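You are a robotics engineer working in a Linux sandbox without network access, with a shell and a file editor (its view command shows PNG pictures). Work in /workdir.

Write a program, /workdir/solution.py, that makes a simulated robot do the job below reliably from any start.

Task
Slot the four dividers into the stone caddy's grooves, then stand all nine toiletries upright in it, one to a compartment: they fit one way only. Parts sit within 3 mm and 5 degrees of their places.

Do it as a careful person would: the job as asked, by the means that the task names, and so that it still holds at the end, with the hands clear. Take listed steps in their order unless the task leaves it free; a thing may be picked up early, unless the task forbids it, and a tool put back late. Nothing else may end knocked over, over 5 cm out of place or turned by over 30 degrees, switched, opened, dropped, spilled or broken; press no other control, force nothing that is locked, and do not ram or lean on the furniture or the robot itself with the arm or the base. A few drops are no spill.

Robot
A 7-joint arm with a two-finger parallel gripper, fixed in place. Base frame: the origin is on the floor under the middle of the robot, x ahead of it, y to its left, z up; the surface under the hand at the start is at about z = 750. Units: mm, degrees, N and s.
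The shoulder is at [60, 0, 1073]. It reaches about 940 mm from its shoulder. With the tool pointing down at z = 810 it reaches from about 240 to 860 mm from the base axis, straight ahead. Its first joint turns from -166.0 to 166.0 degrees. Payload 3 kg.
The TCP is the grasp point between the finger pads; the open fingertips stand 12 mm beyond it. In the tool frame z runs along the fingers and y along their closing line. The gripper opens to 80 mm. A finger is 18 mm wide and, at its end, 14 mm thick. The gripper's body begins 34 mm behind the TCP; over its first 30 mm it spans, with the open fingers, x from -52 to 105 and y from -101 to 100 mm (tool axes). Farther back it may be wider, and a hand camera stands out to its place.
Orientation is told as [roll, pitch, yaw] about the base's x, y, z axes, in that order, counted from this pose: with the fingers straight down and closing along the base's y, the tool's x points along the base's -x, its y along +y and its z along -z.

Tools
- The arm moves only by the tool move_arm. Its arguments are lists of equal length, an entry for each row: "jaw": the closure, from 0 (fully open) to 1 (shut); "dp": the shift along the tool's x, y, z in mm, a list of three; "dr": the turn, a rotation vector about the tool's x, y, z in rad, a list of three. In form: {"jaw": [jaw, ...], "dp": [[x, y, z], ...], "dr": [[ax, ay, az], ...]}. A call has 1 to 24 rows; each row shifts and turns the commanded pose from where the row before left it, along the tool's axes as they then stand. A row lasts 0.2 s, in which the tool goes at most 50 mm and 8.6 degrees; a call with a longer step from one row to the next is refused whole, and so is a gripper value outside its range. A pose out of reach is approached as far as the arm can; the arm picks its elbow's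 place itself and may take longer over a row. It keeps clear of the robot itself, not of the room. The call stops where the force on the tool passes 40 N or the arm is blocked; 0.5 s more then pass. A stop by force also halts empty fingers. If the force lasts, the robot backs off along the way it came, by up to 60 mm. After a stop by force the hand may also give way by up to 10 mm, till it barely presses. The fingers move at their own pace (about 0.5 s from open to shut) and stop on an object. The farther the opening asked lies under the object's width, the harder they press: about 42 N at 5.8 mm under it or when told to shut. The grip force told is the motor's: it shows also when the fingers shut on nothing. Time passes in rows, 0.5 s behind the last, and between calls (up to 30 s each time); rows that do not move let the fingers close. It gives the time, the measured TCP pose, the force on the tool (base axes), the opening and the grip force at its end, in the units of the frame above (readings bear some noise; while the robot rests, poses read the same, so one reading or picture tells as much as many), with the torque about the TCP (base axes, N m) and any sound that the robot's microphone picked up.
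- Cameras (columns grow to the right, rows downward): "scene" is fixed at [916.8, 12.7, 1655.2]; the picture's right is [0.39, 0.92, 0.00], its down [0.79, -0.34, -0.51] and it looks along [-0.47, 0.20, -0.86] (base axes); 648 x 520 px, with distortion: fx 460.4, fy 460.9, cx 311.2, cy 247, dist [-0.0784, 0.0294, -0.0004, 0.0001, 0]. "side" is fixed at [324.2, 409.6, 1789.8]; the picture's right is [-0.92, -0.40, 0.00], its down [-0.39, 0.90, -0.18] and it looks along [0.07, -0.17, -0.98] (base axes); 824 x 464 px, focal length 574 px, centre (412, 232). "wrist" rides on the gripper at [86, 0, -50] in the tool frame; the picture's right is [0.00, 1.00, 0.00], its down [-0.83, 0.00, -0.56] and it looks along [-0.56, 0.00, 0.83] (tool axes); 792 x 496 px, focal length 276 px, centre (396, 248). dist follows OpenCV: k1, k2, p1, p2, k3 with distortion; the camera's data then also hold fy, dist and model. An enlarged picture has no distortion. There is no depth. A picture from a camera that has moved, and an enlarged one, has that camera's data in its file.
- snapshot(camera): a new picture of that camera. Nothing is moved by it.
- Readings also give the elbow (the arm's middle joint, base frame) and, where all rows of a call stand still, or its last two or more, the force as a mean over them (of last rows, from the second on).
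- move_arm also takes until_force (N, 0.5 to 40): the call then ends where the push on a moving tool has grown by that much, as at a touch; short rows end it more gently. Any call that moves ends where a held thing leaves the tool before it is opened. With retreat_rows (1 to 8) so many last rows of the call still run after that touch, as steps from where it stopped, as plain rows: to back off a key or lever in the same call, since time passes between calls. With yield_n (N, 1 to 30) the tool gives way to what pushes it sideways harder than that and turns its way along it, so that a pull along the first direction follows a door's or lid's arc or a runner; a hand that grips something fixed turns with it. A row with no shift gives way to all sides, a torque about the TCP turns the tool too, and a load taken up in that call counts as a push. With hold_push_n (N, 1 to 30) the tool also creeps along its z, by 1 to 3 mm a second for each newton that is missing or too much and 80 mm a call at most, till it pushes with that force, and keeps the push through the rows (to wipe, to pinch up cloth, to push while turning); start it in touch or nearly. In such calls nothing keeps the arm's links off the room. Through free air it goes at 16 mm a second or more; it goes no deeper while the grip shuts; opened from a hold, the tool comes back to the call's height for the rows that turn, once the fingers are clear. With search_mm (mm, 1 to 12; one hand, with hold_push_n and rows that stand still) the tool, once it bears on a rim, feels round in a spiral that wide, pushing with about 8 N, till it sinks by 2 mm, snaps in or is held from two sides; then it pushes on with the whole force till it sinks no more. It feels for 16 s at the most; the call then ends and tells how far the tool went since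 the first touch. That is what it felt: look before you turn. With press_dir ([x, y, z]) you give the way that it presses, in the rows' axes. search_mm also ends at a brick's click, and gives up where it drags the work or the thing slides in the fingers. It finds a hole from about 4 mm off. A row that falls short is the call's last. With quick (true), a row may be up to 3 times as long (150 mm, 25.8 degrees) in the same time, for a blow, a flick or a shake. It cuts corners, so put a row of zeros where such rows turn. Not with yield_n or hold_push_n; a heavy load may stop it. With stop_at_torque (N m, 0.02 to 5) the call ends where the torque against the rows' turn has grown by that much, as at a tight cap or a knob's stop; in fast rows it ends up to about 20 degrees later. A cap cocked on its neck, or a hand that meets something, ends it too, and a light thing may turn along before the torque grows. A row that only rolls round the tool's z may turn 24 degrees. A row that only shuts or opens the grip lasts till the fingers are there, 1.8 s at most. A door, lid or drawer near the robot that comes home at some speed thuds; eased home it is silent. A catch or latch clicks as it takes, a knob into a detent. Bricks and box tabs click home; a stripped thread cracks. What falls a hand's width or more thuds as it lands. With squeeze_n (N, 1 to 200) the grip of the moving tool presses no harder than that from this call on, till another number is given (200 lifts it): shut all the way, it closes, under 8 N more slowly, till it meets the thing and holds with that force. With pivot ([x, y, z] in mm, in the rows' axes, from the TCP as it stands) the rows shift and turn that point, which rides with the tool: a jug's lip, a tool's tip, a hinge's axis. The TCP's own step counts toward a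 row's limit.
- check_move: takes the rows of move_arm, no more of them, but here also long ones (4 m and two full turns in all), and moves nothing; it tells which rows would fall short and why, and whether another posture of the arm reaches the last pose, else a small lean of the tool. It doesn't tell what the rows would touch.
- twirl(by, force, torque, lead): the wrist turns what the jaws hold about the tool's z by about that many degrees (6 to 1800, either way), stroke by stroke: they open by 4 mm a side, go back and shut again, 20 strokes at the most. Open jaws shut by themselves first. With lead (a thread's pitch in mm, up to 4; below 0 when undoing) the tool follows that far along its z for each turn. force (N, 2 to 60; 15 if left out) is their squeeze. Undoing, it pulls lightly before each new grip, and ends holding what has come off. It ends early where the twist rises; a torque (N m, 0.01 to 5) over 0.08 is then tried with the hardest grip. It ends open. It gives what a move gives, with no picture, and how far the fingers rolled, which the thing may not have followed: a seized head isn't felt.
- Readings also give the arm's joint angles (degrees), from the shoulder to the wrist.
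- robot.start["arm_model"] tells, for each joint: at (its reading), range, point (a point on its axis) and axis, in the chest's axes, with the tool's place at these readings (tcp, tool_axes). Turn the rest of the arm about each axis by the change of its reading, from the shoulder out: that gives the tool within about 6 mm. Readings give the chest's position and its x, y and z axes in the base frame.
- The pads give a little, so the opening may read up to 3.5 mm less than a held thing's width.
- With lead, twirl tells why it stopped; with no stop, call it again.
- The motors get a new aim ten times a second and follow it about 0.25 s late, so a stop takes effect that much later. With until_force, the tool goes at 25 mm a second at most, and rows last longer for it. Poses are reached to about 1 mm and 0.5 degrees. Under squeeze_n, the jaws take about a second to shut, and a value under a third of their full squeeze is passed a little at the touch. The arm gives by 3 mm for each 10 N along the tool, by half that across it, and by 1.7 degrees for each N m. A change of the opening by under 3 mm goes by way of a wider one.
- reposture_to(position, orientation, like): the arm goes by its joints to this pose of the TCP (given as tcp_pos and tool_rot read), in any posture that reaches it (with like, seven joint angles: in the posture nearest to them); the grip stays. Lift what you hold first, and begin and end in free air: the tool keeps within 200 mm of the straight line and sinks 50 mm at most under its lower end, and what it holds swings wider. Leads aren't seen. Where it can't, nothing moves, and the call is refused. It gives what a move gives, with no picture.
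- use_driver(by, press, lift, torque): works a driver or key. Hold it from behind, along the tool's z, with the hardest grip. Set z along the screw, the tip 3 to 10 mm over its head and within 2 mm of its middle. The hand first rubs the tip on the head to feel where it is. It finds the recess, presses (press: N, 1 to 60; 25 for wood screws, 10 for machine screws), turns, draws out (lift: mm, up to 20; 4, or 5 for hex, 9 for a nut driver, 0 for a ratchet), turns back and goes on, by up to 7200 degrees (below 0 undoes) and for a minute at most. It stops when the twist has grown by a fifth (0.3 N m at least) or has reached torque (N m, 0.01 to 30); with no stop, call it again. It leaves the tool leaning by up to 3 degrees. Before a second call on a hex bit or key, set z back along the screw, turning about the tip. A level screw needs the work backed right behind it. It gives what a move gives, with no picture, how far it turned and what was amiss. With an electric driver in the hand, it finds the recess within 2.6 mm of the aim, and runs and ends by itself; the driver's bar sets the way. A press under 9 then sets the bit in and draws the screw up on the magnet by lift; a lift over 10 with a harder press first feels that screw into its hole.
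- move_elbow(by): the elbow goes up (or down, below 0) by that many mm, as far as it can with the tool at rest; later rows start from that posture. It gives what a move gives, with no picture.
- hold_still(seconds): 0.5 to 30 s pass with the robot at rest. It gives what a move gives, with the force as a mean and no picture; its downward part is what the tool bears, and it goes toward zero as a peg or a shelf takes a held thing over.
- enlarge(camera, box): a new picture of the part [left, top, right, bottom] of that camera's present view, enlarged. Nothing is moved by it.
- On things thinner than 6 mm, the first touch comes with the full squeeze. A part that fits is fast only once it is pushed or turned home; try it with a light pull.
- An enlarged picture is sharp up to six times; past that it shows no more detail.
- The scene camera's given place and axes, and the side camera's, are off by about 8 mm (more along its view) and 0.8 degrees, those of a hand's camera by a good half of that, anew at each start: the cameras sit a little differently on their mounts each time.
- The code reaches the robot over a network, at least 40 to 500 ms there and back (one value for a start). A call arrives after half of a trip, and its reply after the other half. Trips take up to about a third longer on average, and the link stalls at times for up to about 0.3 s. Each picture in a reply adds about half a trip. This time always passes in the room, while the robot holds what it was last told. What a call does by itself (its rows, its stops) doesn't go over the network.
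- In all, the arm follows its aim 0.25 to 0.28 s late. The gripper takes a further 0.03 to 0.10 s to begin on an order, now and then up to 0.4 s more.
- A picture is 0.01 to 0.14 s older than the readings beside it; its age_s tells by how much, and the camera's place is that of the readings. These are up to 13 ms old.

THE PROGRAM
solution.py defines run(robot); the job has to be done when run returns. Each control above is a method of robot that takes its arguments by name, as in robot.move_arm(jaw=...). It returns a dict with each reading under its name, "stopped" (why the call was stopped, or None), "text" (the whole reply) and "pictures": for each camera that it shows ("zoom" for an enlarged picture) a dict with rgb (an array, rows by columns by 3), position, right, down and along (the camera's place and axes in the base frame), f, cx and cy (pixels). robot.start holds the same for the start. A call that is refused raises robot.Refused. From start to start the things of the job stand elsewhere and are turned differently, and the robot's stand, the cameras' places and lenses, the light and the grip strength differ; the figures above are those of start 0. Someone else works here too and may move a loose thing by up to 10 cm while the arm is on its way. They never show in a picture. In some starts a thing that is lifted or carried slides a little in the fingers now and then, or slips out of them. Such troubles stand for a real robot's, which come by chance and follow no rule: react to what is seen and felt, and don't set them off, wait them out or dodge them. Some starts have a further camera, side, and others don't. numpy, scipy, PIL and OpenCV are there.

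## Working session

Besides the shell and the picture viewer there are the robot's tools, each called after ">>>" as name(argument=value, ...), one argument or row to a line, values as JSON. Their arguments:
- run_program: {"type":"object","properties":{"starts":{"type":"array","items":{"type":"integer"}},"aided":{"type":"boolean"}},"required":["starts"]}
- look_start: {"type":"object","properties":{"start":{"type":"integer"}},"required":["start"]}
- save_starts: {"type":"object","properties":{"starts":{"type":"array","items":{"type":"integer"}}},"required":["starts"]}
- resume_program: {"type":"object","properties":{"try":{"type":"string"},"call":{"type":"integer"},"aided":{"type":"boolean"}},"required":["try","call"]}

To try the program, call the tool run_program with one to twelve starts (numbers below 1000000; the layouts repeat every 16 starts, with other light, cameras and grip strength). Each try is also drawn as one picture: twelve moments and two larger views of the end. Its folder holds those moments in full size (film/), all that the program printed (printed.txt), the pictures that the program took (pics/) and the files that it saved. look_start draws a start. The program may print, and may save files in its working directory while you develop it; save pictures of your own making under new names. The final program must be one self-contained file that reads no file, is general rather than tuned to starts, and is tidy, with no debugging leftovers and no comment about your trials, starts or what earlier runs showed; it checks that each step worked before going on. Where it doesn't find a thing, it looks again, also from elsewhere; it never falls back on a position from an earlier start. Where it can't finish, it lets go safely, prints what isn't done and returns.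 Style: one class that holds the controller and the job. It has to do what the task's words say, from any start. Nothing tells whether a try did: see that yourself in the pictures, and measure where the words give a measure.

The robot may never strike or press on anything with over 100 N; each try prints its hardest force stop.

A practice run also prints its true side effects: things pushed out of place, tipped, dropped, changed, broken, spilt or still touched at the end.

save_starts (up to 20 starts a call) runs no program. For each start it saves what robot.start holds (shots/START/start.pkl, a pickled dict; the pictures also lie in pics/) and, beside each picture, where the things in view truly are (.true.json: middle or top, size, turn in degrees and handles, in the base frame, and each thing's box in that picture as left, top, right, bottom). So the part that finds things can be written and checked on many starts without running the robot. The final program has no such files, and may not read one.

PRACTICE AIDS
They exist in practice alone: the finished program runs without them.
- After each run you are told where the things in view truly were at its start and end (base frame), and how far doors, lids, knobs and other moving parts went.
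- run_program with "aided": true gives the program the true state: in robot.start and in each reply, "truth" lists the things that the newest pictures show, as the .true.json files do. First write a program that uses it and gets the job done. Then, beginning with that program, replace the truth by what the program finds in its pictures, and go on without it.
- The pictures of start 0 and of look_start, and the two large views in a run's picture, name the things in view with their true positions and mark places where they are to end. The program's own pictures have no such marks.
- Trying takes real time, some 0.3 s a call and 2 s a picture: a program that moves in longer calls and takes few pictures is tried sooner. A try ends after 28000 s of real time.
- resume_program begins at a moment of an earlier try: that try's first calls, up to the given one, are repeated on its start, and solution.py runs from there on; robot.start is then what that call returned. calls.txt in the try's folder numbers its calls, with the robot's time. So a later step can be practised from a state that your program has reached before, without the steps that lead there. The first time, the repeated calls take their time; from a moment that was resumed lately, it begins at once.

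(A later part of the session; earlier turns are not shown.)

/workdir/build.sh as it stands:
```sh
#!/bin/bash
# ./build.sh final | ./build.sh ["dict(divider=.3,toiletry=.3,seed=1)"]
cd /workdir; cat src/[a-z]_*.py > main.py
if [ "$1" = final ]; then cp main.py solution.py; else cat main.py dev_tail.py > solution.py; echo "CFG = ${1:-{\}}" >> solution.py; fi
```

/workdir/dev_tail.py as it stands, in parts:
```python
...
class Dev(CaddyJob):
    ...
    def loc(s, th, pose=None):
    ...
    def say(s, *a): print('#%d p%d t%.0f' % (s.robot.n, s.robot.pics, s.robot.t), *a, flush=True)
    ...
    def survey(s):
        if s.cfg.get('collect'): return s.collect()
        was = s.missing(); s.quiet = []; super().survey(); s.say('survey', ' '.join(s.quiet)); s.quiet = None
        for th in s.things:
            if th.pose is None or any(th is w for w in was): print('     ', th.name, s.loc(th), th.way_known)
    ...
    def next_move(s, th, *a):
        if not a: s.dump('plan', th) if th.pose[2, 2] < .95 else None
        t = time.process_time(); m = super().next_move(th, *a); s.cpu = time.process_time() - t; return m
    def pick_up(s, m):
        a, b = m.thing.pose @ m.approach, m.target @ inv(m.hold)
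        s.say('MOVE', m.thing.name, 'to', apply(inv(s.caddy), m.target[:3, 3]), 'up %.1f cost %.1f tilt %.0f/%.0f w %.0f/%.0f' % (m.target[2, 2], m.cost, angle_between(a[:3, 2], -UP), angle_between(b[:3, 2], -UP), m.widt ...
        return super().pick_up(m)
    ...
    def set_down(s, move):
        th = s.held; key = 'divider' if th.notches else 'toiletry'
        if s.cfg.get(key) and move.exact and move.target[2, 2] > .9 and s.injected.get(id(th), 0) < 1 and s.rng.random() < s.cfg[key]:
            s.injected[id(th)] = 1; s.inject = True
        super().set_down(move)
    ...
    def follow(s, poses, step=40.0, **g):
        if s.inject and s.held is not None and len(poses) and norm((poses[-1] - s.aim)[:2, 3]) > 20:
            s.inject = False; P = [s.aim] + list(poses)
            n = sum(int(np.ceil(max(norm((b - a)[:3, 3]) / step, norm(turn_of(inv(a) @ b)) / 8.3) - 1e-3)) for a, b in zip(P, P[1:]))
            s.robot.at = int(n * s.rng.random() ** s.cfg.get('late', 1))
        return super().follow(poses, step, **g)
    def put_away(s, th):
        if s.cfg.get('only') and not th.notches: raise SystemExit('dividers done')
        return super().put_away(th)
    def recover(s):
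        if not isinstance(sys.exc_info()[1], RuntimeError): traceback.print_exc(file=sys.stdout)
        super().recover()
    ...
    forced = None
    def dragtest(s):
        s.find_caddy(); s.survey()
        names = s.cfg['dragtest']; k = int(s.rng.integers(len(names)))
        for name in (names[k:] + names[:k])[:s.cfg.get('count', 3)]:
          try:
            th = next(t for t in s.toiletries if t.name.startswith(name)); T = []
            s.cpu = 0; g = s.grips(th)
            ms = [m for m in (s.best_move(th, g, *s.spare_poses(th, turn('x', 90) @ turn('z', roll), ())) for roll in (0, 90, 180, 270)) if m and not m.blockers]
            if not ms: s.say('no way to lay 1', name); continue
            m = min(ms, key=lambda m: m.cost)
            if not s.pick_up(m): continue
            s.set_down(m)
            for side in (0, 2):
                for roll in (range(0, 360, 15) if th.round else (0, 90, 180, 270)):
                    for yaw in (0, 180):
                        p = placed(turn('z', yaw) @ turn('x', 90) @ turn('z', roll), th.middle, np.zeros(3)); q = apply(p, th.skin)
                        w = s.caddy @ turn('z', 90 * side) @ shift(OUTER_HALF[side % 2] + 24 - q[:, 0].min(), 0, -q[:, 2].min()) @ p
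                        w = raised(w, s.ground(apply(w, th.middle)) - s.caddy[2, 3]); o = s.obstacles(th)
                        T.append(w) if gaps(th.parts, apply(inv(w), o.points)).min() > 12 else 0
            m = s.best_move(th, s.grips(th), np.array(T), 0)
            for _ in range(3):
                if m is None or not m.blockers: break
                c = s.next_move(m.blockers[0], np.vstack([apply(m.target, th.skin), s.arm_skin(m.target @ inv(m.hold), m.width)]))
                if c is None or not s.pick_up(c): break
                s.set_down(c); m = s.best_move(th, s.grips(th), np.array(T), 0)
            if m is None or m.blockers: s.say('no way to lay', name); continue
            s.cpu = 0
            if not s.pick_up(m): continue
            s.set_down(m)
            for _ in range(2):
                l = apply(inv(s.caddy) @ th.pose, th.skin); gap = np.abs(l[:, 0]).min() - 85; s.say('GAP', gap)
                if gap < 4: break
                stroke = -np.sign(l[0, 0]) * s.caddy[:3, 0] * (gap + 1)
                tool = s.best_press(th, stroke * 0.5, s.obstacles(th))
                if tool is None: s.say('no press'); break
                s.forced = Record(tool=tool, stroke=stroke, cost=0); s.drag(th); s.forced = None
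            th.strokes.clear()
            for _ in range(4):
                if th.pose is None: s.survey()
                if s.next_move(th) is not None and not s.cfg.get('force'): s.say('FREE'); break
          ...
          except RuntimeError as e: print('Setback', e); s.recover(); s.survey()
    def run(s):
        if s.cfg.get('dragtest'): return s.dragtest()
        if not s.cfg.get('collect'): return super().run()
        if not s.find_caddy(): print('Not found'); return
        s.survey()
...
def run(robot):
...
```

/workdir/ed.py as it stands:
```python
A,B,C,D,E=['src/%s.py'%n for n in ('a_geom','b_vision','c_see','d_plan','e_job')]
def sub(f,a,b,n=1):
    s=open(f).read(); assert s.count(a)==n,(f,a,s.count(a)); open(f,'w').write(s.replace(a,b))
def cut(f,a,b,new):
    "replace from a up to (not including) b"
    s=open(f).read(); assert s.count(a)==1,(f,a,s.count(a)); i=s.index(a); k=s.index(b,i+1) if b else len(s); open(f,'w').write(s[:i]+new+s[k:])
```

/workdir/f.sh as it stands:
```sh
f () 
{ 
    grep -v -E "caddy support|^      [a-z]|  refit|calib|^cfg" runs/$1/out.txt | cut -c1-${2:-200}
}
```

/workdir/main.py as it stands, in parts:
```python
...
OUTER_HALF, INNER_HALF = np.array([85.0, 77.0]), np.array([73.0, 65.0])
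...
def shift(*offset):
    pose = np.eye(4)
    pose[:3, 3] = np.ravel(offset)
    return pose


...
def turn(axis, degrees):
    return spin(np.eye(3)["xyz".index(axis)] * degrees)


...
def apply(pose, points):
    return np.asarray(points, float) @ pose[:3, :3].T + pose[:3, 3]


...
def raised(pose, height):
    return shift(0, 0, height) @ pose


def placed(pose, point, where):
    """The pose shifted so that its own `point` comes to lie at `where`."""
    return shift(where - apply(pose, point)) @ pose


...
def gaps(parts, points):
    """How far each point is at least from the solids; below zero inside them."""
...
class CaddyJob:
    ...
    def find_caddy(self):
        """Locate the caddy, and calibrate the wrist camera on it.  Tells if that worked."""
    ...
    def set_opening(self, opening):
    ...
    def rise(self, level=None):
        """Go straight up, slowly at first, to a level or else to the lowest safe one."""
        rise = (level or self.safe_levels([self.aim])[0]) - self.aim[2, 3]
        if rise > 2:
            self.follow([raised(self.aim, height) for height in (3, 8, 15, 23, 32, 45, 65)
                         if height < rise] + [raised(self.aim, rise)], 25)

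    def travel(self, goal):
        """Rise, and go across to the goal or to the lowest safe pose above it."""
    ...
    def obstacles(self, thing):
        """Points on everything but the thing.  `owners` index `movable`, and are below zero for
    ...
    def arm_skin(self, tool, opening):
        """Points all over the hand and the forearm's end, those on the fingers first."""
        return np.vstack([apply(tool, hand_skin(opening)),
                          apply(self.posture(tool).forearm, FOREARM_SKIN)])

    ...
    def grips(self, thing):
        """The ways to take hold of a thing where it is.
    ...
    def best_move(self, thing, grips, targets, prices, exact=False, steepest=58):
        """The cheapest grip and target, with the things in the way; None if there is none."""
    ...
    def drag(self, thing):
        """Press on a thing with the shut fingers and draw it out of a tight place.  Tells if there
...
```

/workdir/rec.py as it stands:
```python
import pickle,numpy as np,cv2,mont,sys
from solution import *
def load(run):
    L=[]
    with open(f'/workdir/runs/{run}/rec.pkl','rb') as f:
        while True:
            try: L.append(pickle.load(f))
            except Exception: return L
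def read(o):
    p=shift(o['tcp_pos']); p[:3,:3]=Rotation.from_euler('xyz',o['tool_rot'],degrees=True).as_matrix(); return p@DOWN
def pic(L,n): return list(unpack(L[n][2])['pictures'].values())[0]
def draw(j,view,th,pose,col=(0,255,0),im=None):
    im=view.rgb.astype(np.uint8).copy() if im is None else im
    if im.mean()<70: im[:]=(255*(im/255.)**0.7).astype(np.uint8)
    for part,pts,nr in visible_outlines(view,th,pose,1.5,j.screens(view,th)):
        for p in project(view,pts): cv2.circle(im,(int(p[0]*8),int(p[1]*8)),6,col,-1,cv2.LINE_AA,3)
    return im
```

```bash
cd /workdir; export OMP_NUM_THREADS=1; cat > /tmp/q6.py <<'E'
import sys; sys.path.insert(0,'/workdir')
from rec import *
np.set_printoptions(precision=1,suppress=True,linewidth=200)
L=load(sys.argv[1])
for n in range(int(sys.argv[2]),int(sys.argv[3])):
    name,k,o=L[n]
    if name=='move_arm': print(n,len(k['jaw']),np.sum(k['dp'],0),{a:b for a,b in k.items() if a not in('jaw','dp','dr')},np.array(o['tcp_pos']),'F',o['force'],'w',o['width'],'t%.1f'%o['time'],(o['stopped'] or '')[:260])
    else: print(n,name)
E
python3 /tmp/q6.py 020_start83 93 100; python3 /tmp/q6.py 020_start83 294 301; python3 - <<'E'
import sys; sys.path.insert(0,'/workdir')
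from rec import *
L=load('020_start83'); print(L[97][2]['text'][:1200]); print(L[298][2]['text'][:1200])
E
```

```text
93 snapshot
94 2 [0 0 0] {} [517.3 392.  917.4] F [0.7, 0.3, 0.2] w 1.6 t199.4 
95 6 [-0.3 -0.3 83.7] {'until_force': 6} [517.5 391.9 834.7] F [0.0, 0.4, 0.9] w 1.6 t203.4 
96 10 [ 0.  0. 10.] {'until_force': 1.5} [518.4 392.6 828.1] F [-0.1, 0.0, 0.6] w 1.6 t205.7 stopped in row 7: the force on the tool changed by as much as was asked; the commanded pose now lies on the row's line, as far along as the tool got
97 9 [  0.  -24.7   0. ] {'hold_push_n': 4} [535.5 375.3 833.5] F [-1.4, -1.1, 5.2] w 1.6 t208.2 
98 11 [ -0.1   0.4 -82.8] {} [536.  375.1 914.6] F [0.7, -0.9, -0.2] w 1.7 t211.1 
99 2 [0 0 0] {} [535.9 375.1 914.5] F [0.2, 0.0, -0.2] w 79.5 t212.6 
294 snapshot
295 2 [0 0 0] {} [516.5 394.5 917.6] F [0.4, -0.3, -0.2] w 1.9 t624.9 
296 7 [  0.2   0.2 103.6] {'until_force': 6} [516.7 395.8 813.9] F [-0.2, 0.3, -0.5] w 1.9 t629.8 
297 10 [ 0. -0. 10.] {'until_force': 1.5} [516.7 395.1 808.1] F [0.1, 0.4, -1.0] w 1.9 t632.1 stopped in row 8: the force on the tool changed by as much as was asked; the commanded pose now lies on the row's line, as far along as the tool got
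298 9 [25. -0.  0.] {'hold_push_n': 4} [534.5 377.1 812. ] F [-0.3, -0.6, 4.2] w 1.9 t634.7 
299 12 [  -0.2   -0.4 -104.3] {} [533.4 376.2 915.1] F [-0.2, -0.5, -0.4] w 1.9 t637.8 
300 2 [0 0 0] {} [533.4 376.2 915. ] F [0.3, -0.3, 0.5] w 79.8 t639.3 
time: 208.2
tcp_pos: [535.5, 375.3, 833.5]
tool_rot: [0.3, -0.1, 45.3]
force: [-1.4, -1.1, 5.2]
ft_torque: [0.01, 0.11, 0.01]
width: 1.6
grip_force: 0.7
joint angles: [24.1, 30.8, 14.3, 114.6, -12.0, 35.9, 0.9]
elbow: [262.7, 110.9, 1302.4]
joints allow a turn about the tool's z of: [160.0, -240.0]
chest position: [-0.0, -0.0, 1073.0]
chest axes: [[1.0, 0.0, 0.0001], [0.0, 1.0, 0.0001], [-0.0001, -0.0001, 1.0]]
time: 634.7
tcp_pos: [534.5, 377.1, 812.0]
tool_rot: [-0.2, -0.1, 135.2]
force: [-0.3, -0.6, 4.2]
ft_torque: [0.1, 0.01, 0.03]
width: 1.9
grip_force: 0.0
joint angles: [32.4, 32.6, 6.0, 114.5, -5.7, 33.0, -93.0]
elbow: [257.8, 137.9, 1297.9]
joints allow a turn about the tool's z of: [250.0, -150.0]
chest position: [-0.0, -0.0, 1073.0]
chest axes: [[1.0, 0.0, 0.0001], [0.0, 1.0, 0.0001], [-0.0001, -0.0001, 1.0]]
```

```bash
cd /workdir; cat src/a_geom.py
```

```text
"""Slot four dividers into the stone caddy, then stand nine toiletries in its compartments.

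Everything is located by fitting its known shape to the wrist camera's pictures.  A pose is a
4 x 4 matrix in the base frame; lengths are in mm and angles in degrees.  The caddy's frame has x
along its long side, y away from the dividers' racks, and z = 0 on the work board.
"""
from types import SimpleNamespace as Record

import cv2
import numpy as np
from numpy.linalg import inv, norm
from scipy.spatial import KDTree
from scipy.spatial.transform import Rotation

# The work board and the caddy.
TABLE_Z = 750.0
BOARD_THICKNESS = 9.0
BOARD_MIDDLE, BOARD_HALF = np.array([0.0, -50.0]), np.array([290.0, 140.0])
OUTER_HALF, INNER_HALF = np.array([85.0, 77.0]), np.array([73.0, 65.0])
FLOOR, RIM = 10.0, 40.0
GROOVES = ((-25.0, 39.0), (-35.0, 9.0))
GROOVE_MOUTH, GROOVE_DEPTH = 7.7, 5.0
DIVIDER_THICKNESS, DIVIDER_HEIGHT, CHAMFER = 4.0, 30.0, 1.5
DIVIDER_LENGTHS = (155.0, 139.0)
NOTCH_WIDTH = 5.0

# Regions round the caddy, as lower and upper corner: where loose things are looked for, where
# they may be set aside, and where the hand may go.
SEARCH_AREA = np.array([[-462.0, -196.0], [490.0, 270.0]])
SPARE_AREA = np.array([[-410.0, -190.0], [420.0, 240.0]])
HAND_AREA = np.array([[-540.0, -700.0], [540.0, 268.0]])
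WARDROBE_CORNER = (-458.0, 15.0)    # the arm has to stay to the right of it or in front of it
SAFE_HEIGHT = 146.0     # over the board: clears the tallest toiletry, wherever it stands
CARRY_CLEARANCE = 26.0
TIME_ALLOWED = 7000.0

# name: footprint, is round, body's height, edge radius, colour, cap's (diameter, top, colour)
TOILETRIES = {
    "cold cream jar": ((51, 51), True, 50, 2.0, "white", None),
    "lip balm": ((25, 25), True, 46, 2.0, "blue", (25, 64, "gold")),
    "soap carton": ((29, 51), False, 70, 0.8, "orange", None),
    "cotton bud box": ((43, 51), False, 80, 1.0, "teal", None),
    "nail polish": ((29, 37), False, 42, 4.5, "purple", (15, 80, "white")),
    "scent bottle": ((43, 25), False, 62, 3.5, "yellow", (18, 90, "gold")),
    "rose water bottle": ((57, 25), False, 78, 4.5, "red", (20, 102, "white")),
    "talc tin": ((57, 37), False, 98, 5.0, "pink", (26, 114, "white")),
    "hair oil bottle": ((37, 37), True, 96, 4.0, "green", (20, 120, "yellow")),
}

# colour: hue, its tolerance, least and most saturation, with the caddy's stone taken as grey
COLOURS = {
    "white": (0, 900, -1.0, 0.24), "blue": (218, 28, 0.28, 2.0), "gold": (36, 24, 0.45, 2.0),
    "orange": (24, 14, 0.60, 2.0), "teal": (180, 32, 0.25, 2.0), "purple": (287, 32, 0.28, 2.0),
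    "yellow": (46, 13, 0.60, 2.0), "red": (358, 15, 0.55, 2.0), "pink": (342, 27, 0.20, 0.58),
    "green": (112, 38, 0.30, 2.0), "wood": (25, 18, 0.33, 2.0),
}
LABELLED, LABEL_SIZE = ("red", "green", "yellow", "pink"), 45.0     # bodies with a paper label

# The arm: shoulder to elbow, elbow to wrist, and from the wrist across and along the tool's axis.
UPPER_ARM, FOREARM, WRIST_OFFSET, TOOL_LENGTH = 326.6, 392.8, 88.0, 207.0
UPPER_ARM_BEND, FOREARM_BEND = 14.6, 12.1
EASY_SPAN, FULL_SPAN = 704.0, 718.5
ROLL_RANGE = (-200.0, 110.0)
FULL_OPENING, PICK_SLACK, RELEASE_SLACK = 80.0, 12.0, 7.0
FINGERTIPS = np.array([[-9.0, 0.0, 12.0], [9.0, 0.0, 12.0]])
# Grips: how far the tool leans about its closing line, and how far it stops short.
PITCHES = [(pitch, 0) for pitch in (0, -10, 10, -20, 20, -30, 30, -38, 38, -45, 45, -53, 53)]
PITCHES += [(-50, 5), (50, 5)]
# How far a thing may have slid along and swung about the tool's axes, between the pads.
IN_HAND, UNMOVED = (1.5, 0.2, 1.5, 0.1, 1.5, 0.1), (0.1, 0.1, 0.1, 0.05, 0.05, 0.05)
# The merit of a fit, from 0 to 1: enough to look closer, to confirm a pose, to take a new one.
HINTED, CONFIRMED, FOUND = 0.17, 0.38, 0.5
# The stages on a fallen thing's way to its seat, and the cost of a way that doesn't get there.
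LYING, ON_END, STANDING = range(3)
DEAD_END = 2000.0
UP = np.array([0.0, 0.0, 1.0])
DOWN = np.diag([-1.0, 1.0, -1.0, 1.0])


# ---------------------------------------------------------------- poses and solids

def shift(*offset):
    pose = np.eye(4)
    pose[:3, 3] = np.ravel(offset)
    return pose


def spin(vector):
    """The turn by a rotation vector in degrees."""
    pose = np.eye(4)
    pose[:3, :3] = cv2.Rodrigues(np.radians(np.asarray(vector, float)))[0]
    return pose


def turn(axis, degrees):
    return spin(np.eye(3)["xyz".index(axis)] * degrees)


def turn_of(pose):
    """The rotation vector of a pose, in degrees."""
    return Rotation.from_matrix(pose[:3, :3]).as_rotvec(degrees=True)


def apply(pose, points):
    return np.asarray(points, float) @ pose[:3, :3].T + pose[:3, 3]


def unit(vectors):
    return vectors / (norm(vectors, axis=-1, keepdims=True) + 1e-12)


def raised(pose, height):
    return shift(0, 0, height) @ pose


def placed(pose, point, where):
    """The pose shifted so that its own `point` comes to lie at `where`."""
    return shift(where - apply(pose, point)) @ pose


def flipped(thing, pose, axis):
    """A thing's pose after half a turn about one of its own axes, through its middle."""
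    return pose @ placed(turn(axis, 180), thing.middle, thing.middle)


def alike(pose, others, radius):
    """Which of the other poses are within a radius of the pose, and turned about the same way."""
    errors = inv(pose) @ others
    return (norm(errors[:, :3, 3], axis=1) < radius) & (np.trace(errors, axis1=1, axis2=2) > 3.9)


def pointing_down(closing):
    """The tool's axes for a closing line, with the fingers as near to straight down as may be."""
    frame, under = np.eye(4), unit(closing * closing[2] - UP)
    frame[:3, :3] = np.c_[np.cross(closing, under), closing, under]
    return frame


def angle_between(a, b):
    return np.degrees(np.arccos(np.clip(np.sum(a * b, axis=-1), -1, 1)))


def bearing(vector):
    return np.degrees(np.arctan2(vector[1], vector[0]))


def wrapped(degrees):
    return (degrees + 180) % 360 - 180


def twist_of(tool):
    """How far a tool that points more or less down is turned about the vertical."""
    upright = tool @ DOWN
    return bearing((upright[0, 0] + upright[1, 1], upright[1, 0] - upright[0, 1]))


def ramp(value, zero, one):
    return np.clip((value - zero) / (one - zero), 0, 1)


def lattice(*axes):
    """Every combination of the given coordinates, the first one running slowest."""
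    return np.stack(np.meshgrid(*axes, indexing="ij"), -1).reshape(-1, len(axes)).astype(float)


def square(radius, step=3.0):
    """Level offsets that fill a square."""
    return lattice(*[np.arange(-radius, radius + 1, step)] * 2, [0])


def solid(x, y, z, round=False, edge=0.0, colour=None):
    """A box, or a cylinder along z, given by its extents; `core` is it without the edge radius."""
    low, high = np.array([sorted(x), sorted(y), sorted(z)], float).T
    mid, half = (low + high) / 2, (high - low) / 2
    if round:
        angles = np.radians(np.arange(0, 360, 7.5))
        corners = np.array([(np.cos(a), np.sin(a), end) for a in angles for end in (-1, 1)])
    else:
        corners = lattice((-1, 1), (-1, 1), (-1, 1))
    return Record(mid=mid, half=half, round=round, edge=edge, colour=colour,
                  core=mid + corners * (half - edge))


def skin(part):
    """Points at most 7 mm apart all over a solid."""
    points = lattice(*[np.linspace(-1, 1, int(half / 3.5) + 2) for half in part.half])
    points = points[np.abs(points).max(1) == 1]
    if part.round:
        points[:, :2] = unit(points[:, :2]) * np.abs(points[:, :2]).max(1, keepdims=True)
    return part.mid + points * part.half


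def gaps(parts, points):
    """How far each point is at least from the solids; below zero inside them."""
    least = np.full(len(points), np.inf)
    for part in parts:
        offset = np.abs(points - part.mid)
        if part.round:
            offset[:, :2] = np.hypot(offset[:, :1], offset[:, 1:2])
        least = np.minimum(least, (offset - part.half).max(1))
    return least


def first_hits(eye, points, screens, margin):
    """At what share of their length the rays from the eye to the points meet one of the screens,
    a list of (pose, solid)."""
    if not screens or not len(points):
        return np.full(len(points), np.inf)
    frames = np.array([shift(-part.mid) @ inv(pose) for pose, part in screens])
    half = np.array([part.half for _, part in screens])[:, None] + margin
    rounds = np.array([part.round for _, part in screens])
    start = (frames[:, :3, :3] @ eye + frames[:, :3, 3])[:, None]
    ray = (points - eye) @ frames[:, :3, :3].transpose(0, 2, 1) + 1e-9
    enter, leave = (-np.sign(ray) * half - start) / ray, (np.sign(ray) * half - start) / ray
    if rounds.any():
        foot, along = start[rounds, :, :2], ray[rounds, :, :2]
        a, b = (along ** 2).sum(2), (foot * along).sum(2)
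        root = np.sqrt(np.maximum(b * b - a * ((foot ** 2).sum(2) - half[rounds, :, 0] ** 2), 0))
        enter[rounds, :, :2] = ((-b - root) / a)[..., None]
        leave[rounds, :, :2] = ((-b + root) / a)[..., None]
    enter, leave = enter.max(2), leave.min(2)
    return np.where((enter < leave) & (leave > 0), enter, np.inf).min(0)


def screened(eye, points, screens, margin):
    """Which points the screens hide from the eye."""
    return first_hits(eye, points, screens, margin) < 1 - 1.5 / norm(points - eye, axis=1)


def fingers(opening):
    """The fingers' solids in the tool's frame."""
    steps = ((0, 14, -8, 12, 9), (6, 21, -21, -8, 10), (12, 27, -34, -18, 11))
    return [solid((-wide, wide), (side * (opening / 2 + inner), side * (opening / 2 + outer)),
                  (back, front))
            for side in (-1, 1) for inner, outer, back, front, wide in steps]


# The rest of the hand in the tool's frame: palm, its back, block, camera, stalk and wrist.
PALM = [solid((-25, 25), (-102, 102), (-60, -34)), solid((-32, 32), (-104, 104), (-125, -60)),
        solid((-52, -25), (-18, 18), (-98, -42)), solid((76, 116), (-15, 15), (-86, -46)),
        solid((25, 80), (-6, 6), (-110, -68)), solid((-50, 50), (-50, 50), (-260, -105))]
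PALM_SKIN = np.vstack([points for part in PALM for points in (part.core, skin(part)[::5])])
FINGER_SKIN = np.vstack([skin(part) for part in fingers(1.0)])
# The room that the forearm's end needs, in a frame with x along it and z along the wrist's hinge.
FOREARM_END = [solid((-60, 60), (-60, 60), (-60, 130), True),
               solid((-200, 0), (-57, 57), (-50, 125))]
FOREARM_SKIN = np.vstack([skin(part)[::23] for part in FOREARM_END])
WRIST_CAMERA = shift(86.1, 0, -49.6) @ turn("y", -34.2) @ turn("z", 90)
CADDY_WALLS = (
    [solid((s * INNER_HALF[0], s * OUTER_HALF[0]), (-OUTER_HALF[1], OUTER_HALF[1]), (0, RIM))
     for s in (-1, 1)]
    + [solid((-OUTER_HALF[0], OUTER_HALF[0]), (s * INNER_HALF[1], s * OUTER_HALF[1]), (0, RIM))
       for s in (-1, 1)])
CADDY_SKIN = np.vstack([skin(wall) for wall in CADDY_WALLS])
RACK_SKIN = np.vstack([skin(solid((s * 43, s * 58), (-11, 11), (0, 12))) for s in (-1, 1)])
# The far corners of the work area, which belong to the crockery and the towel tray.
KEEP_OUT = [solid((383, 700), (90, 400), (-10, 95)), solid((-500, -262), (145, 400), (-10, 22))]


def hand_skin(opening):
    spread = np.sign(FINGER_SKIN) * (0, opening / 2, 0)
    return np.vstack([FINGER_SKIN + spread, PALM_SKIN])


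def rim_edges(outer):
    """Points and directions along the caddy's rim: inside and round the grooves, or outside."""
    points, directions = [], []
    for axis in (0, 1):
        end, wall = (OUTER_HALF if outer else INNER_HALF)[[axis, 1 - axis]]
        corners = [(-end, wall)]
        for groove in () if outer else GROOVES[axis]:
            left, right = groove - GROOVE_MOUTH / 2, groove + GROOVE_MOUTH / 2
            corners += [(left, wall), (left, wall + GROOVE_DEPTH),
                        (right, wall + GROOVE_DEPTH), (right, wall)]
        for side in (-1, 1):
            line = (np.array(corners + [(end, wall)]) * (1, side))[:, [axis, 1 - axis]]
            for a, b in zip(line, line[1:]):
                length = norm(b - a)
                for along in np.linspace(1.5, length - 1.5, max(2, int(length / 2.5))):
                    points.append([*(a + unit(b - a) * along), RIM])
                    directions.append([*unit(b - a), 0])
    return np.array(points), np.array(directions)


def compartments(axis):
    """The middle and the width of the caddy's three columns (axis 0) or rows (axis 1)."""
    first, second = GROOVES[axis]
    half = DIVIDER_THICKNESS / 2
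    spans = ((-INNER_HALF[axis], first - half), (first + half, second - half),
             (second + half, INNER_HALF[axis]))
    return [((low + high) / 2, high - low) for low, high in spans]


def make_thing(name, parts, round, seats, notches=()):
    """A loose thing: its frame stands under its foot, `seats` are its places in the caddy.

    `pose` is None while it isn't known, `lost_at` is where it last slipped from the fingers, and
    `doubted_at` is where a look failed to confirm it.  `way_known` tells that its ends have been
    told apart.  `fumbles` are tool poses that failed to grip it, `strokes` the drags it has had.
    """
    height = parts[-1].mid[2] + parts[-1].half[2]
    return Record(name=name, parts=parts, round=round, seats=np.array(seats), notches=notches,
                  height=height, middle=height / 2 * UP,
                  skin=np.vstack([skin(part) for part in parts]),
                  pose=None, lost_at=None, doubted_at=None, way_known=False, fumbles=[],
                  strokes=[])


def make_dividers():
    """The long dividers, which go in first with their notches up, and then the short ones."""
    dividers = []
    for axis, (name, length) in enumerate(zip(("long", "short"), DIVIDER_LENGTHS)):
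        end, half = length / 2, DIVIDER_THICKNESS / 2
        body = solid((-end, end), (-half, half), (0, DIVIDER_HEIGHT), colour="wood")
        body.core = np.vstack([
            lattice((-end, end), (-half, half), (CHAMFER, DIVIDER_HEIGHT - CHAMFER)),
            lattice((CHAMFER - end, end - CHAMFER), (-half, half), (0, DIVIDER_HEIGHT))])
        seats = [shift(0, groove, FLOOR) if axis == 0 else shift(groove, 0, FLOOR) @ turn("z", 90)
                 for groove in GROOVES[1 - axis]]
        notch_level = DIVIDER_HEIGHT * (0.75, 0.25)[axis]
        notches = [np.array([groove, 0, notch_level]) for groove in GROOVES[axis]]
        dividers += [make_thing(name + " divider", [body], False, seats, notches) for _ in seats]
    return dividers


def make_toiletries():
    """The toiletries, shortest first, each with the tightest compartment that takes it."""
    toiletries = []
    for name, ((width, depth), round, height, edge, colour, cap) in TOILETRIES.items():
        parts = [solid((-width / 2, width / 2), (-depth / 2, depth / 2), (0, height),
                       round, edge, colour)]
        if cap:
            across = (-cap[0] / 2, cap[0] / 2)
            parts.append(solid(across, across, (height, cap[1]), True, 1.2, cap[2]))
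        x, y = (min((room, middle) for middle, room in compartments(axis) if room > size)[1]
                for axis, size in enumerate((width, depth)))
        seats = [shift(x, y, FLOOR) @ turn("z", yaw) for yaw in range(0, 360, 15 if round else 180)]
        toiletries.append(make_thing(name, parts, round, seats))
    return sorted(toiletries, key=lambda thing: thing.height)
```

```bash
cd /workdir; export OMP_NUM_THREADS=1; . ./f.sh; for r in 80 84 92; do echo == $r; f 020_start$r 230 | grep -E "DRAG|closely|GAP|FREE" | sed -e 's/ERR \[[^]]*\] ttilt//g' | cut -c1-170; done; cat t_drop.py
```

```text
== 80
== 84
#91 p24 t244 GAP 23.470125536711095
#91 p24 t244 DRAG nail polish [-123.     0.3   18.5] tilt 90.0 yaw 179.6  90 (array([-123. ,    0.3,   49. ]), array([24.5, -0. ,  0. ]), 0) cpu 0
#109 p29 t295   closely nail polish True guess [-98.    0.5  18.5] tilt 90.0 yaw 179.6  90 -> [-119.5    0.9   18.7] tilt 90.0 yaw -0.7  90 True
#109 p29 t295 GAP 20.016446399210224
#109 p29 t295 DRAG nail polish [-119.5    0.9   18.7] tilt 90.0 yaw -0.7  90 (array([-119.5,    0.9,   49.2]), array([21., -0.,  0.]), 0) cpu 0
#125 p34 t340   closely nail polish True guess [-98.3   0.9  18.5] tilt 90.0 yaw -0.7  90 -> [-115.3    1.6   18.6] tilt 90.0 yaw -0.6  90 True
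#125 p34 t340 FREE
#298 p63 t750 GAP 23.777905751922134
#298 p63 t750 DRAG talc tin [-127.4    0.3   28.6] tilt 90.0 yaw -135.5  90 (array([-127.4,    0.3,   69.1]), array([24.8, -0. ,  0. ]), 0) cpu 0
#315 p68 t794   closely talc tin True guess [-102.6    0.    28.5] tilt 90.0 yaw -125.5  90 -> [-126.3    0.2   28.6] tilt 90.0 yaw 1.3  90 True
#315 p68 t794 GAP 22.607814242618133
#315 p68 t794 DRAG talc tin [-126.3    0.2   28.6] tilt 90.0 yaw 1.3  90 (array([-126.3,    0.2,   69.1]), array([23.6, -0. ,  0. ]), 0) cpu 0
#332 p73 t836   closely talc tin True guess [-102.9    0.2   28.5] tilt 90.0 yaw 153.3  90 -> [-126.2    0.4   28.7] tilt 90.0 yaw 6.7  90 True
#332 p73 t836 FREE
== 92
#130 p33 t289 GAP 24.26108106855041
#130 p33 t289 DRAG nail polish [123.8  -0.2  18.5] tilt 90.0 yaw -0.1  90 (array([123.8,  -0.2,  49. ]), array([-25.3,  -0. ,   0. ]), 0) cpu 0
#147 p38 t328   closely nail polish True guess [98.6  0.3 18.5] tilt 90.0 yaw -0.1  90 -> [115.2   0.7  18.6] tilt 90.0 yaw -1.1  90 True
#147 p38 t328 GAP 15.678288720893619
#147 p38 t328 DRAG nail polish [115.2   0.7  18.6] tilt 90.0 yaw -1.1  90 (array([115.2,   0.7,  49.1]), array([-16.7,   0. ,   0. ]), 0) cpu 0
#163 p43 t366   closely nail polish True guess [98.6  0.8 18.5] tilt 90.0 yaw -1.0  90 -> [113.    0.6  18.9] tilt 90.0 yaw -1.7  90 True
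#163 p43 t366 FREE
import sys
from t_plan import *
from scipy.optimize import minimize
def field(j,th):
    H=np.full((700,500),-9.0,np.float32); o=np.array([350,250])
    g=lattice(np.arange(700)-350,np.arange(500)-250,[0]); H[:]=(j.ground(apply(j.caddy,g))-j.caddy[2,3]).reshape(700,500)
    S=[(np.eye(4),w) for w in CADDY_WALLS]+[(inv(j.caddy)@t.pose,p) for t in j.things if t is not th and t.pose is not None for p in t.parts]
    for u,v in ((-100,-164),(100,-122),(100,-164),(-100,-122)):
        S+=[(shift(u,v,0),solid((s*43,s*58),(-11,11),(0,12))) for s in (-1,1)]
    for P,p in S:
        c=apply(P,p.mid+(p.core-p.mid)*p.half/(p.half-p.edge)); m=np.zeros(H.shape,np.uint8)
        cv2.fillConvexPoly(m,cv2.convexHull(np.round(c[:,1::-1]+o[::-1]).astype(np.int32)),1); H[m>0]=np.maximum(H[m>0],c[:,2].max())
    return H,o
def dense(p):
    q=lattice(*[np.linspace(-1,1,int(h/1.5)+2) for h in p.half]); q=q[np.abs(q).max(1)==1]
    if p.round: q[:,:2]=unit(q[:,:2])*np.abs(q[:,:2]).max(1,keepdims=True)
    return p.mid+q*p.half
def settle(j,th,R0,xy,slide=4):
    H,o=field(j,th); pts=np.vstack([dense(p) for p in th.parts])-th.parts[0].mid
    def pose(a):
        R=spin((a[0]*10,a[1]*10,0))@R0; q=apply(R,pts); c=xy+a[2:]*3; i=np.clip(np.round(q[:,:2]+c+o).astype(int),0,(699,499))
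        return shift(*c,(H[i[:,0],i[:,1]]-q[:,2]).max())@R
    a=np.zeros(4)
    for _ in range(2): a=minimize(lambda a:pose(a)[2,3]+norm(a[2:])*3/slide,a,method='Nelder-Mead',options=dict(initial_simplex=a+np.vstack([np.zeros(4),np.eye(4)*.6]),maxfev=300)).x
    return j.caddy@pose(a)@shift(-th.parts[0].mid)
def desc(j,th):
    l=inv(j.caddy)@th.pose; return '%s t%.0f/%.0f y%.0f'%(apply(l,th.middle).round().astype(int),angle_between(l[:3,2],UP),angle_between(l[:3,0],UP),bearing(l[:3,0]))
def case(seed,kind):
    r=np.random.default_rng(seed); j,_=world(seed%16); n=r.integers(4) if kind=='d' else 4+r.integers(9)
    for k,t in enumerate(j.things[:n]): t.pose=j.free_seats(t)[0]
    th=j.things[n]; a=apply(inv(j.caddy),th.pose[:3,3]); b=apply(inv(j.caddy),j.free_seats(th)[0][:3,3]); f=min(1,r.random()*1.3)
    if kind=='t': f=max(f,0)**.5
    xy=(a+(b-a)*f)[:2]+r.normal(0,12,2); xy[1]=max(xy[1],-185)
    if kind=='d': R0=turn('z',r.normal(0,12)+(90*f if n>1 else 0)*r.choice([-1,1]))@turn('x',r.choice([0,90,-90,60,-60]))
    else: R0=turn('z',r.random()*360)@turn('x',r.choice([20,60,90,90]))@turn('z',r.choice([0,90]))
    th.pose=settle(j,th,R0,xy); lv=j.levelled(th,th.pose); th.pose=th.pose if lv is None else lv
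    return j,th
def chain(j,th):
    out=[]
    for k in range(16):
        if j.seated(th): return True,out
        m=j.next_move(th)
        if m is None:
            d=j.best_drag(th) if len(th.strokes)<8 else None
            if d is None: return False,out+['NOWAY '+desc(j,th)]
            th.strokes.append(d.stroke); l=inv(j.caddy)@shift(d.stroke)@th.pose; R=l.copy(); R[:3,3]=0
            th.pose=settle(j,th,R,apply(l,th.parts[0].mid)[:2],2); lv=j.levelled(th,th.pose); th.pose=th.pose if lv is None else lv; out.append('DRAG'); continue
        m.thing.pose=m.target; z=m.target[2,2]
        out.append(('' if m.thing is th else m.thing.name[:4]+':')+('seat' if j.seated(m.thing) else 'up' if z>.9 else 'down' if z<-.9 else 'end' if th.notches and abs(m.target[2,0])>.9 else 'lay'))
    return False,out
if __name__=='__main__':
    kind=sys.argv[1]; bad=0; S=eval(sys.argv[2])
    for seed in S:
        j,th=case(seed,kind); d=desc(j,th); t=time.time(); ok,out=chain(j,th); bad+=not ok
        if not ok or len(out)>4 or 'DRAG' in out or len(sys.argv)>3: print(seed,'OK ' if ok else 'BAD',th.name[:5],d,' '.join(out),'%.0fs'%(time.time()-t),flush=True)
    print('bad',bad,'of',len(S))
```

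```bash
cd /workdir; sed -n 268,330p src/d_plan.py
```

```text
                yield (apply(thing.pose, (along, 0, DIVIDER_HEIGHT / 2)), upward, DIVIDER_HEIGHT,
                       abs(along) / 28, True)

    def toiletry_pinches(self, thing, level):
        """Where to pinch a toiletry, in the same form: just under its uppermost faces, and near
        their ends too if it doesn't rest level."""
        axes = thing.pose[:3, :3].T
        vertical = np.abs(axes[:, 2]).argmax()
        top = axes[vertical] * np.sign(axes[vertical, 2])
        if thing.round and vertical != 2:
            for rise in (0, thing.parts[0].half[0] - 9):
                yield apply(thing.pose, thing.middle) + rise * UP, axes[2], thing.height, 5, False
        for part in thing.parts:
            rises = [(part.half[vertical] - depth, 0.015 * (12 - depth) ** 2)
                     for depth in (-3, 2, 7, 12)]
            if part.round and vertical == 2:
                lines = [(thing.pose[:3, :3] @ turn("z", yaw)[:3, 0], 2 * part.half[0], 0)
                         for yaw in range(0, 180, 15)]
            elif part.round:
                top, rises = unit(UP - axes[2, 2] * axes[2]), [(0, 0.0), (4, 0.3), (8, 1.0)]
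                lines = [(np.cross(axes[2], top), 2 * part.half[0], part.half[2])]
            else:
                lines = [(axes[axis], 2 * part.half[axis], part.half[3 - axis - vertical])
                         for axis in range(3) if axis != vertical]
            for line, width, half_length in lines:
                extent = max(half_length - 14, 0) // 7
                asides = [(7 * k, True) for k in np.arange(-extent, extent + 1)]
                if half_length and not level:
                    asides += [(half_length - 4, False), (4 - half_length, False)]
                for aside, central in asides:
                    point = apply(thing.pose, part.mid) + aside * np.cross(line, top)
                    lever = norm(np.cross(point - apply(thing.pose, thing.parts[0].mid), top))
                    for rise, cost in rises:
                        firm = central and rise < part.half[vertical]
                        yield point + rise * top, line, width, cost + (lever / 22) ** 2 + 8 * (not firm), firm

    def grips(self, thing):
        """The ways to take hold of a thing where it is.

        A thing that lies askew may also be pinched with a level hand, which then squares it up.
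        A grip is `exact` if it is known well enough to put the thing in a tight place.
        """
        pitches = np.array([turn("y", pitch) @ shift(0, 0, -short) for pitch, short in PITCHES])
        shorts = np.array(PITCHES)[:, 1]
        level, rows = self.levelled(thing, thing.pose) is not None, []
        pinches = self.divider_pinches(thing) if thing.notches else self.toiletry_pinches(thing, level)
        for point, line, width, cost, exact in pinches:
            if width + PICK_SLACK > FULL_OPENING or abs(line[2]) > 0.82:
                continue
            for closing in (line, -line):
                square_on = shift(point) @ pointing_down(closing) @ pitches
                ways = [(square_on, 0)]
                if abs(closing[2]) > 0.1:
                    ways.append((shift(point) @ pointing_down(unit(closing * (1, 1, 0))) @ pitches,
                                 4 + 12 * abs(closing[2])))
                for tools, extra in ways:
                    for tool, square_tool, short in zip(tools, square_on, shorts):
                        lift = np.eye(4)
                        if thing.notches and width == DIVIDER_HEIGHT:   # no deeper than its back
                            face = thing.pose[:3, 1] * np.sign(thing.pose[2, 1])
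                            depth = ((point - apply(square_tool, FINGERTIPS)) @ face).max()
                            lift = shift(face * max(depth - DIVIDER_THICKNESS / 2 - 0.5, 0))
                        rows.append((lift @ tool, inv(lift @ square_tool) @ thing.pose, width,
```

```bash
cd /workdir; export OMP_NUM_THREADS=1; ./build.sh; (timeout 560 python3 t_drop.py t "range(0,90)" > /tmp/ta.txt 2>&1 &) ; timeout 560 python3 t_drop.py t "range(90,180)" > /tmp/tb.txt 2>&1; sleep 5; cat /tmp/ta.txt /tmp/tb.txt
```

```text
14 OK  lip b [-100  -80   12] t90/105 y-129 talc:up hair:up lay up seat 10s
17 OK  rose  [ 72 121   4] t90/90 y-96 DRAG lay up seat 20s
29 OK  hair  [-111  -33   18] t90/53 y-172 DRAG lay up seat 15s
39 OK  hair  [-104  -37   19] t90/90 y0 DRAG lay up seat 17s
45 OK  hair  [-108    4   19] t90/90 y-176 DRAG lay up seat 18s
97 OK  lip b [ -22 -102   12] t90/15 y-115 DRAG lay up seat 12s
106 OK  nail  [204  39  19] t90/90 y117 lay hair:up lay scen:up up seat 16s
157 OK  cold  [ 5 42 55] t80/53 y113 lay soap:up hair:up lay up seat 19s
bad 0 of 90
```

```bash
cd /workdir; export OMP_NUM_THREADS=1; cat > /tmp/e1.py <<'E'
import sys; sys.path.insert(0,'/workdir')
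from ed import *
cut('dev_tail.py',"    def dragtest(s):","    def run(s):\n        if s.cfg.get('dragtest')",'''    def dragtest(s):
        s.find_caddy(); s.survey()
        names = s.cfg['dragtest']; k = int(s.rng.integers(len(names)))
        for name in (names[k:] + names[:k])[:s.cfg.get('count', 3)]:
          for again in range(3):
           try:
            th = next(t for t in s.toiletries if t.name.startswith(name)); T = []; P = []
            s.cpu = 0
            for side in (0, 2, 1, 3):
                for roll in (range(0, 360, 15) if th.round else (0, 180) if th.parts[0].half[0] > th.parts[0].half[1] else (90, 270)):
                    for yaw in (0, 180):
                      for up in (15, 30, 42):
                        p = placed(turn('z', yaw) @ turn('x', 90) @ turn('z', roll), th.middle, np.zeros(3)); q = apply(p, th.skin)
                        w = s.caddy @ turn('z', 90 * side) @ shift(OUTER_HALF[side % 2] + 1.5 - q[:, 0].min(), 0, -q[:, 2].min()) @ p
                        o = s.obstacles(th); o = o.points[o.owners >= 0]
                        if gaps(th.parts, apply(inv(w), o)).min() > 12: T.append(raised(w, up)); P.append(up / 3)
            m = s.best_move(th, s.grips(th), np.array(T), np.array(P))
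            for _ in range(3):
                if m is None or not m.blockers: break
                c = s.next_move(m.blockers[0], np.vstack([apply(m.target, th.skin), s.arm_skin(m.target @ inv(m.hold), m.width), s.arm_skin(th.pose @ m.approach, m.opening)]))
                if c is None or not s.pick_up(c): break
                s.set_down(c); m = s.best_move(th, s.grips(th), np.array(T), np.array(P))
            if m is None or m.blockers: s.say('no way to lay', name); break
            if not s.pick_up(m): continue
            goal = m.target @ inv(s.hold); s.travel(goal); s.follow([goal], 10)
            s.held = None; s.set_opening(s.width + 5); s.rise(); s.set_opening(80)
            th.pose, th.lost_at = None, m.target; s.survey(); s.say('LAID', s.loc(th))
            if th.pose is None: break
            if s.cfg.get('force') and s.next_move(th) is not None: s.say('FORCED'); s.drag(th)
            s.put_away(th); break
           except RuntimeError as e: print('Setback', e); s.recover(); s.survey()
''')
E
python3 /tmp/e1.py; ./build.sh "dict(dragtest=['hair','lip','rose','hair','soap','talc'],count=3,limit=1500,force=1)"; python3 -c "import solution"; cat t_plan.py | head -40
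```

```text
import pickle,time,sys,json,glob,numpy as np
from main import *
np.set_printoptions(precision=1,suppress=True,linewidth=170)
class R: pass
def world(s,flip=0):
    st=pickle.load(open(f'shots/{s}/start.pkl','rb')); r=R(); r.start=st; j=CaddyJob(r)
    T={}
    for f in glob.glob(f'shots/{s}/pics/*.true.json'):
        for t in json.load(open(f))['things']: T[t['name']]=t
    d=json.load(open(f'shots/{s}/pics/000_side.true.json'))['things'][0]; j.caddy=shift(d['centre'])@turn('z',d['yaw'])@shift(100,164,-15)
    for d,(u,v) in zip(j.dividers,((-100,-164),(100,-122),(100,-164),(-100,-122))):
        d.pose=j.caddy@shift(u,v,0)@turn('z',180*(u>0)); d.way_known=True; j.racks.append(apply(d.pose,RACK_SKIN))
    for th in j.toiletries:
        t=T[th.name]; R_=turn('z',t['yaw'])
        if t['tilt']>45:
            thick=t['foot_top_z'][1]-t['foot_top_z'][0]
            roll=0 if th.round or abs(thick-t['size'][1])<abs(thick-t['size'][0]) else 90
            R_=turn('z',t['yaw']+180*flip)@turn('x',90)@turn('z',roll)
        th.pose=placed(R_,(0,0,th.height/2),np.array(t['centre'])); th.way_known=True
        lv=j.levelled(th,th.pose)
        if lv is not None: th.pose=lv
    return j,any(T[th.name]['tilt']>45 for th in j.toiletries)
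def fake_travel(j,goal):
    path=j.way_across(goal); levels=j.safe_levels(path)
    path=np.array([raised(p,max(level-p[2,3],0)) for p,level in zip(path,levels)]); A_=j.posture(path); span,able=A_.span,A_.able
    j.tool=j.aim=goal; j.reply=dict(j.reply); j.reply['joint angles']=[0]*6+[j.posture(goal).roll]
    return '' if able.all() else '!%d/%d(sp%.0f)'%((~able).sum(),len(able),span.max())
if __name__=='__main__':
  for s in map(int,sys.argv[1:]) if sys.argv[1:] else range(16):
    for flip in (0,1):
        j,lying=world(s,flip)
        if flip and not lying: continue
        t0=time.time(); out=[]; n=0; worst=0
        for th,done in [(t,j.seated) for t in j.dividers]+[(t,j.seated) for t in j.toiletries*2]:
            for k in range(8):
                if done(th): break
                t=time.time(); m=j.next_move(th); worst=max(worst,time.time()-t)
                if m is None: out.append('NOWAY '+th.name); break
                a,b=m.thing.pose@m.approach,m.target@inv(m.hold)
                j.width=80; w=fake_travel(j,a); j.held,j.hold,j.width=m.thing,m.hold,m.width; w+=fake_travel(j,b); j.held=None
```

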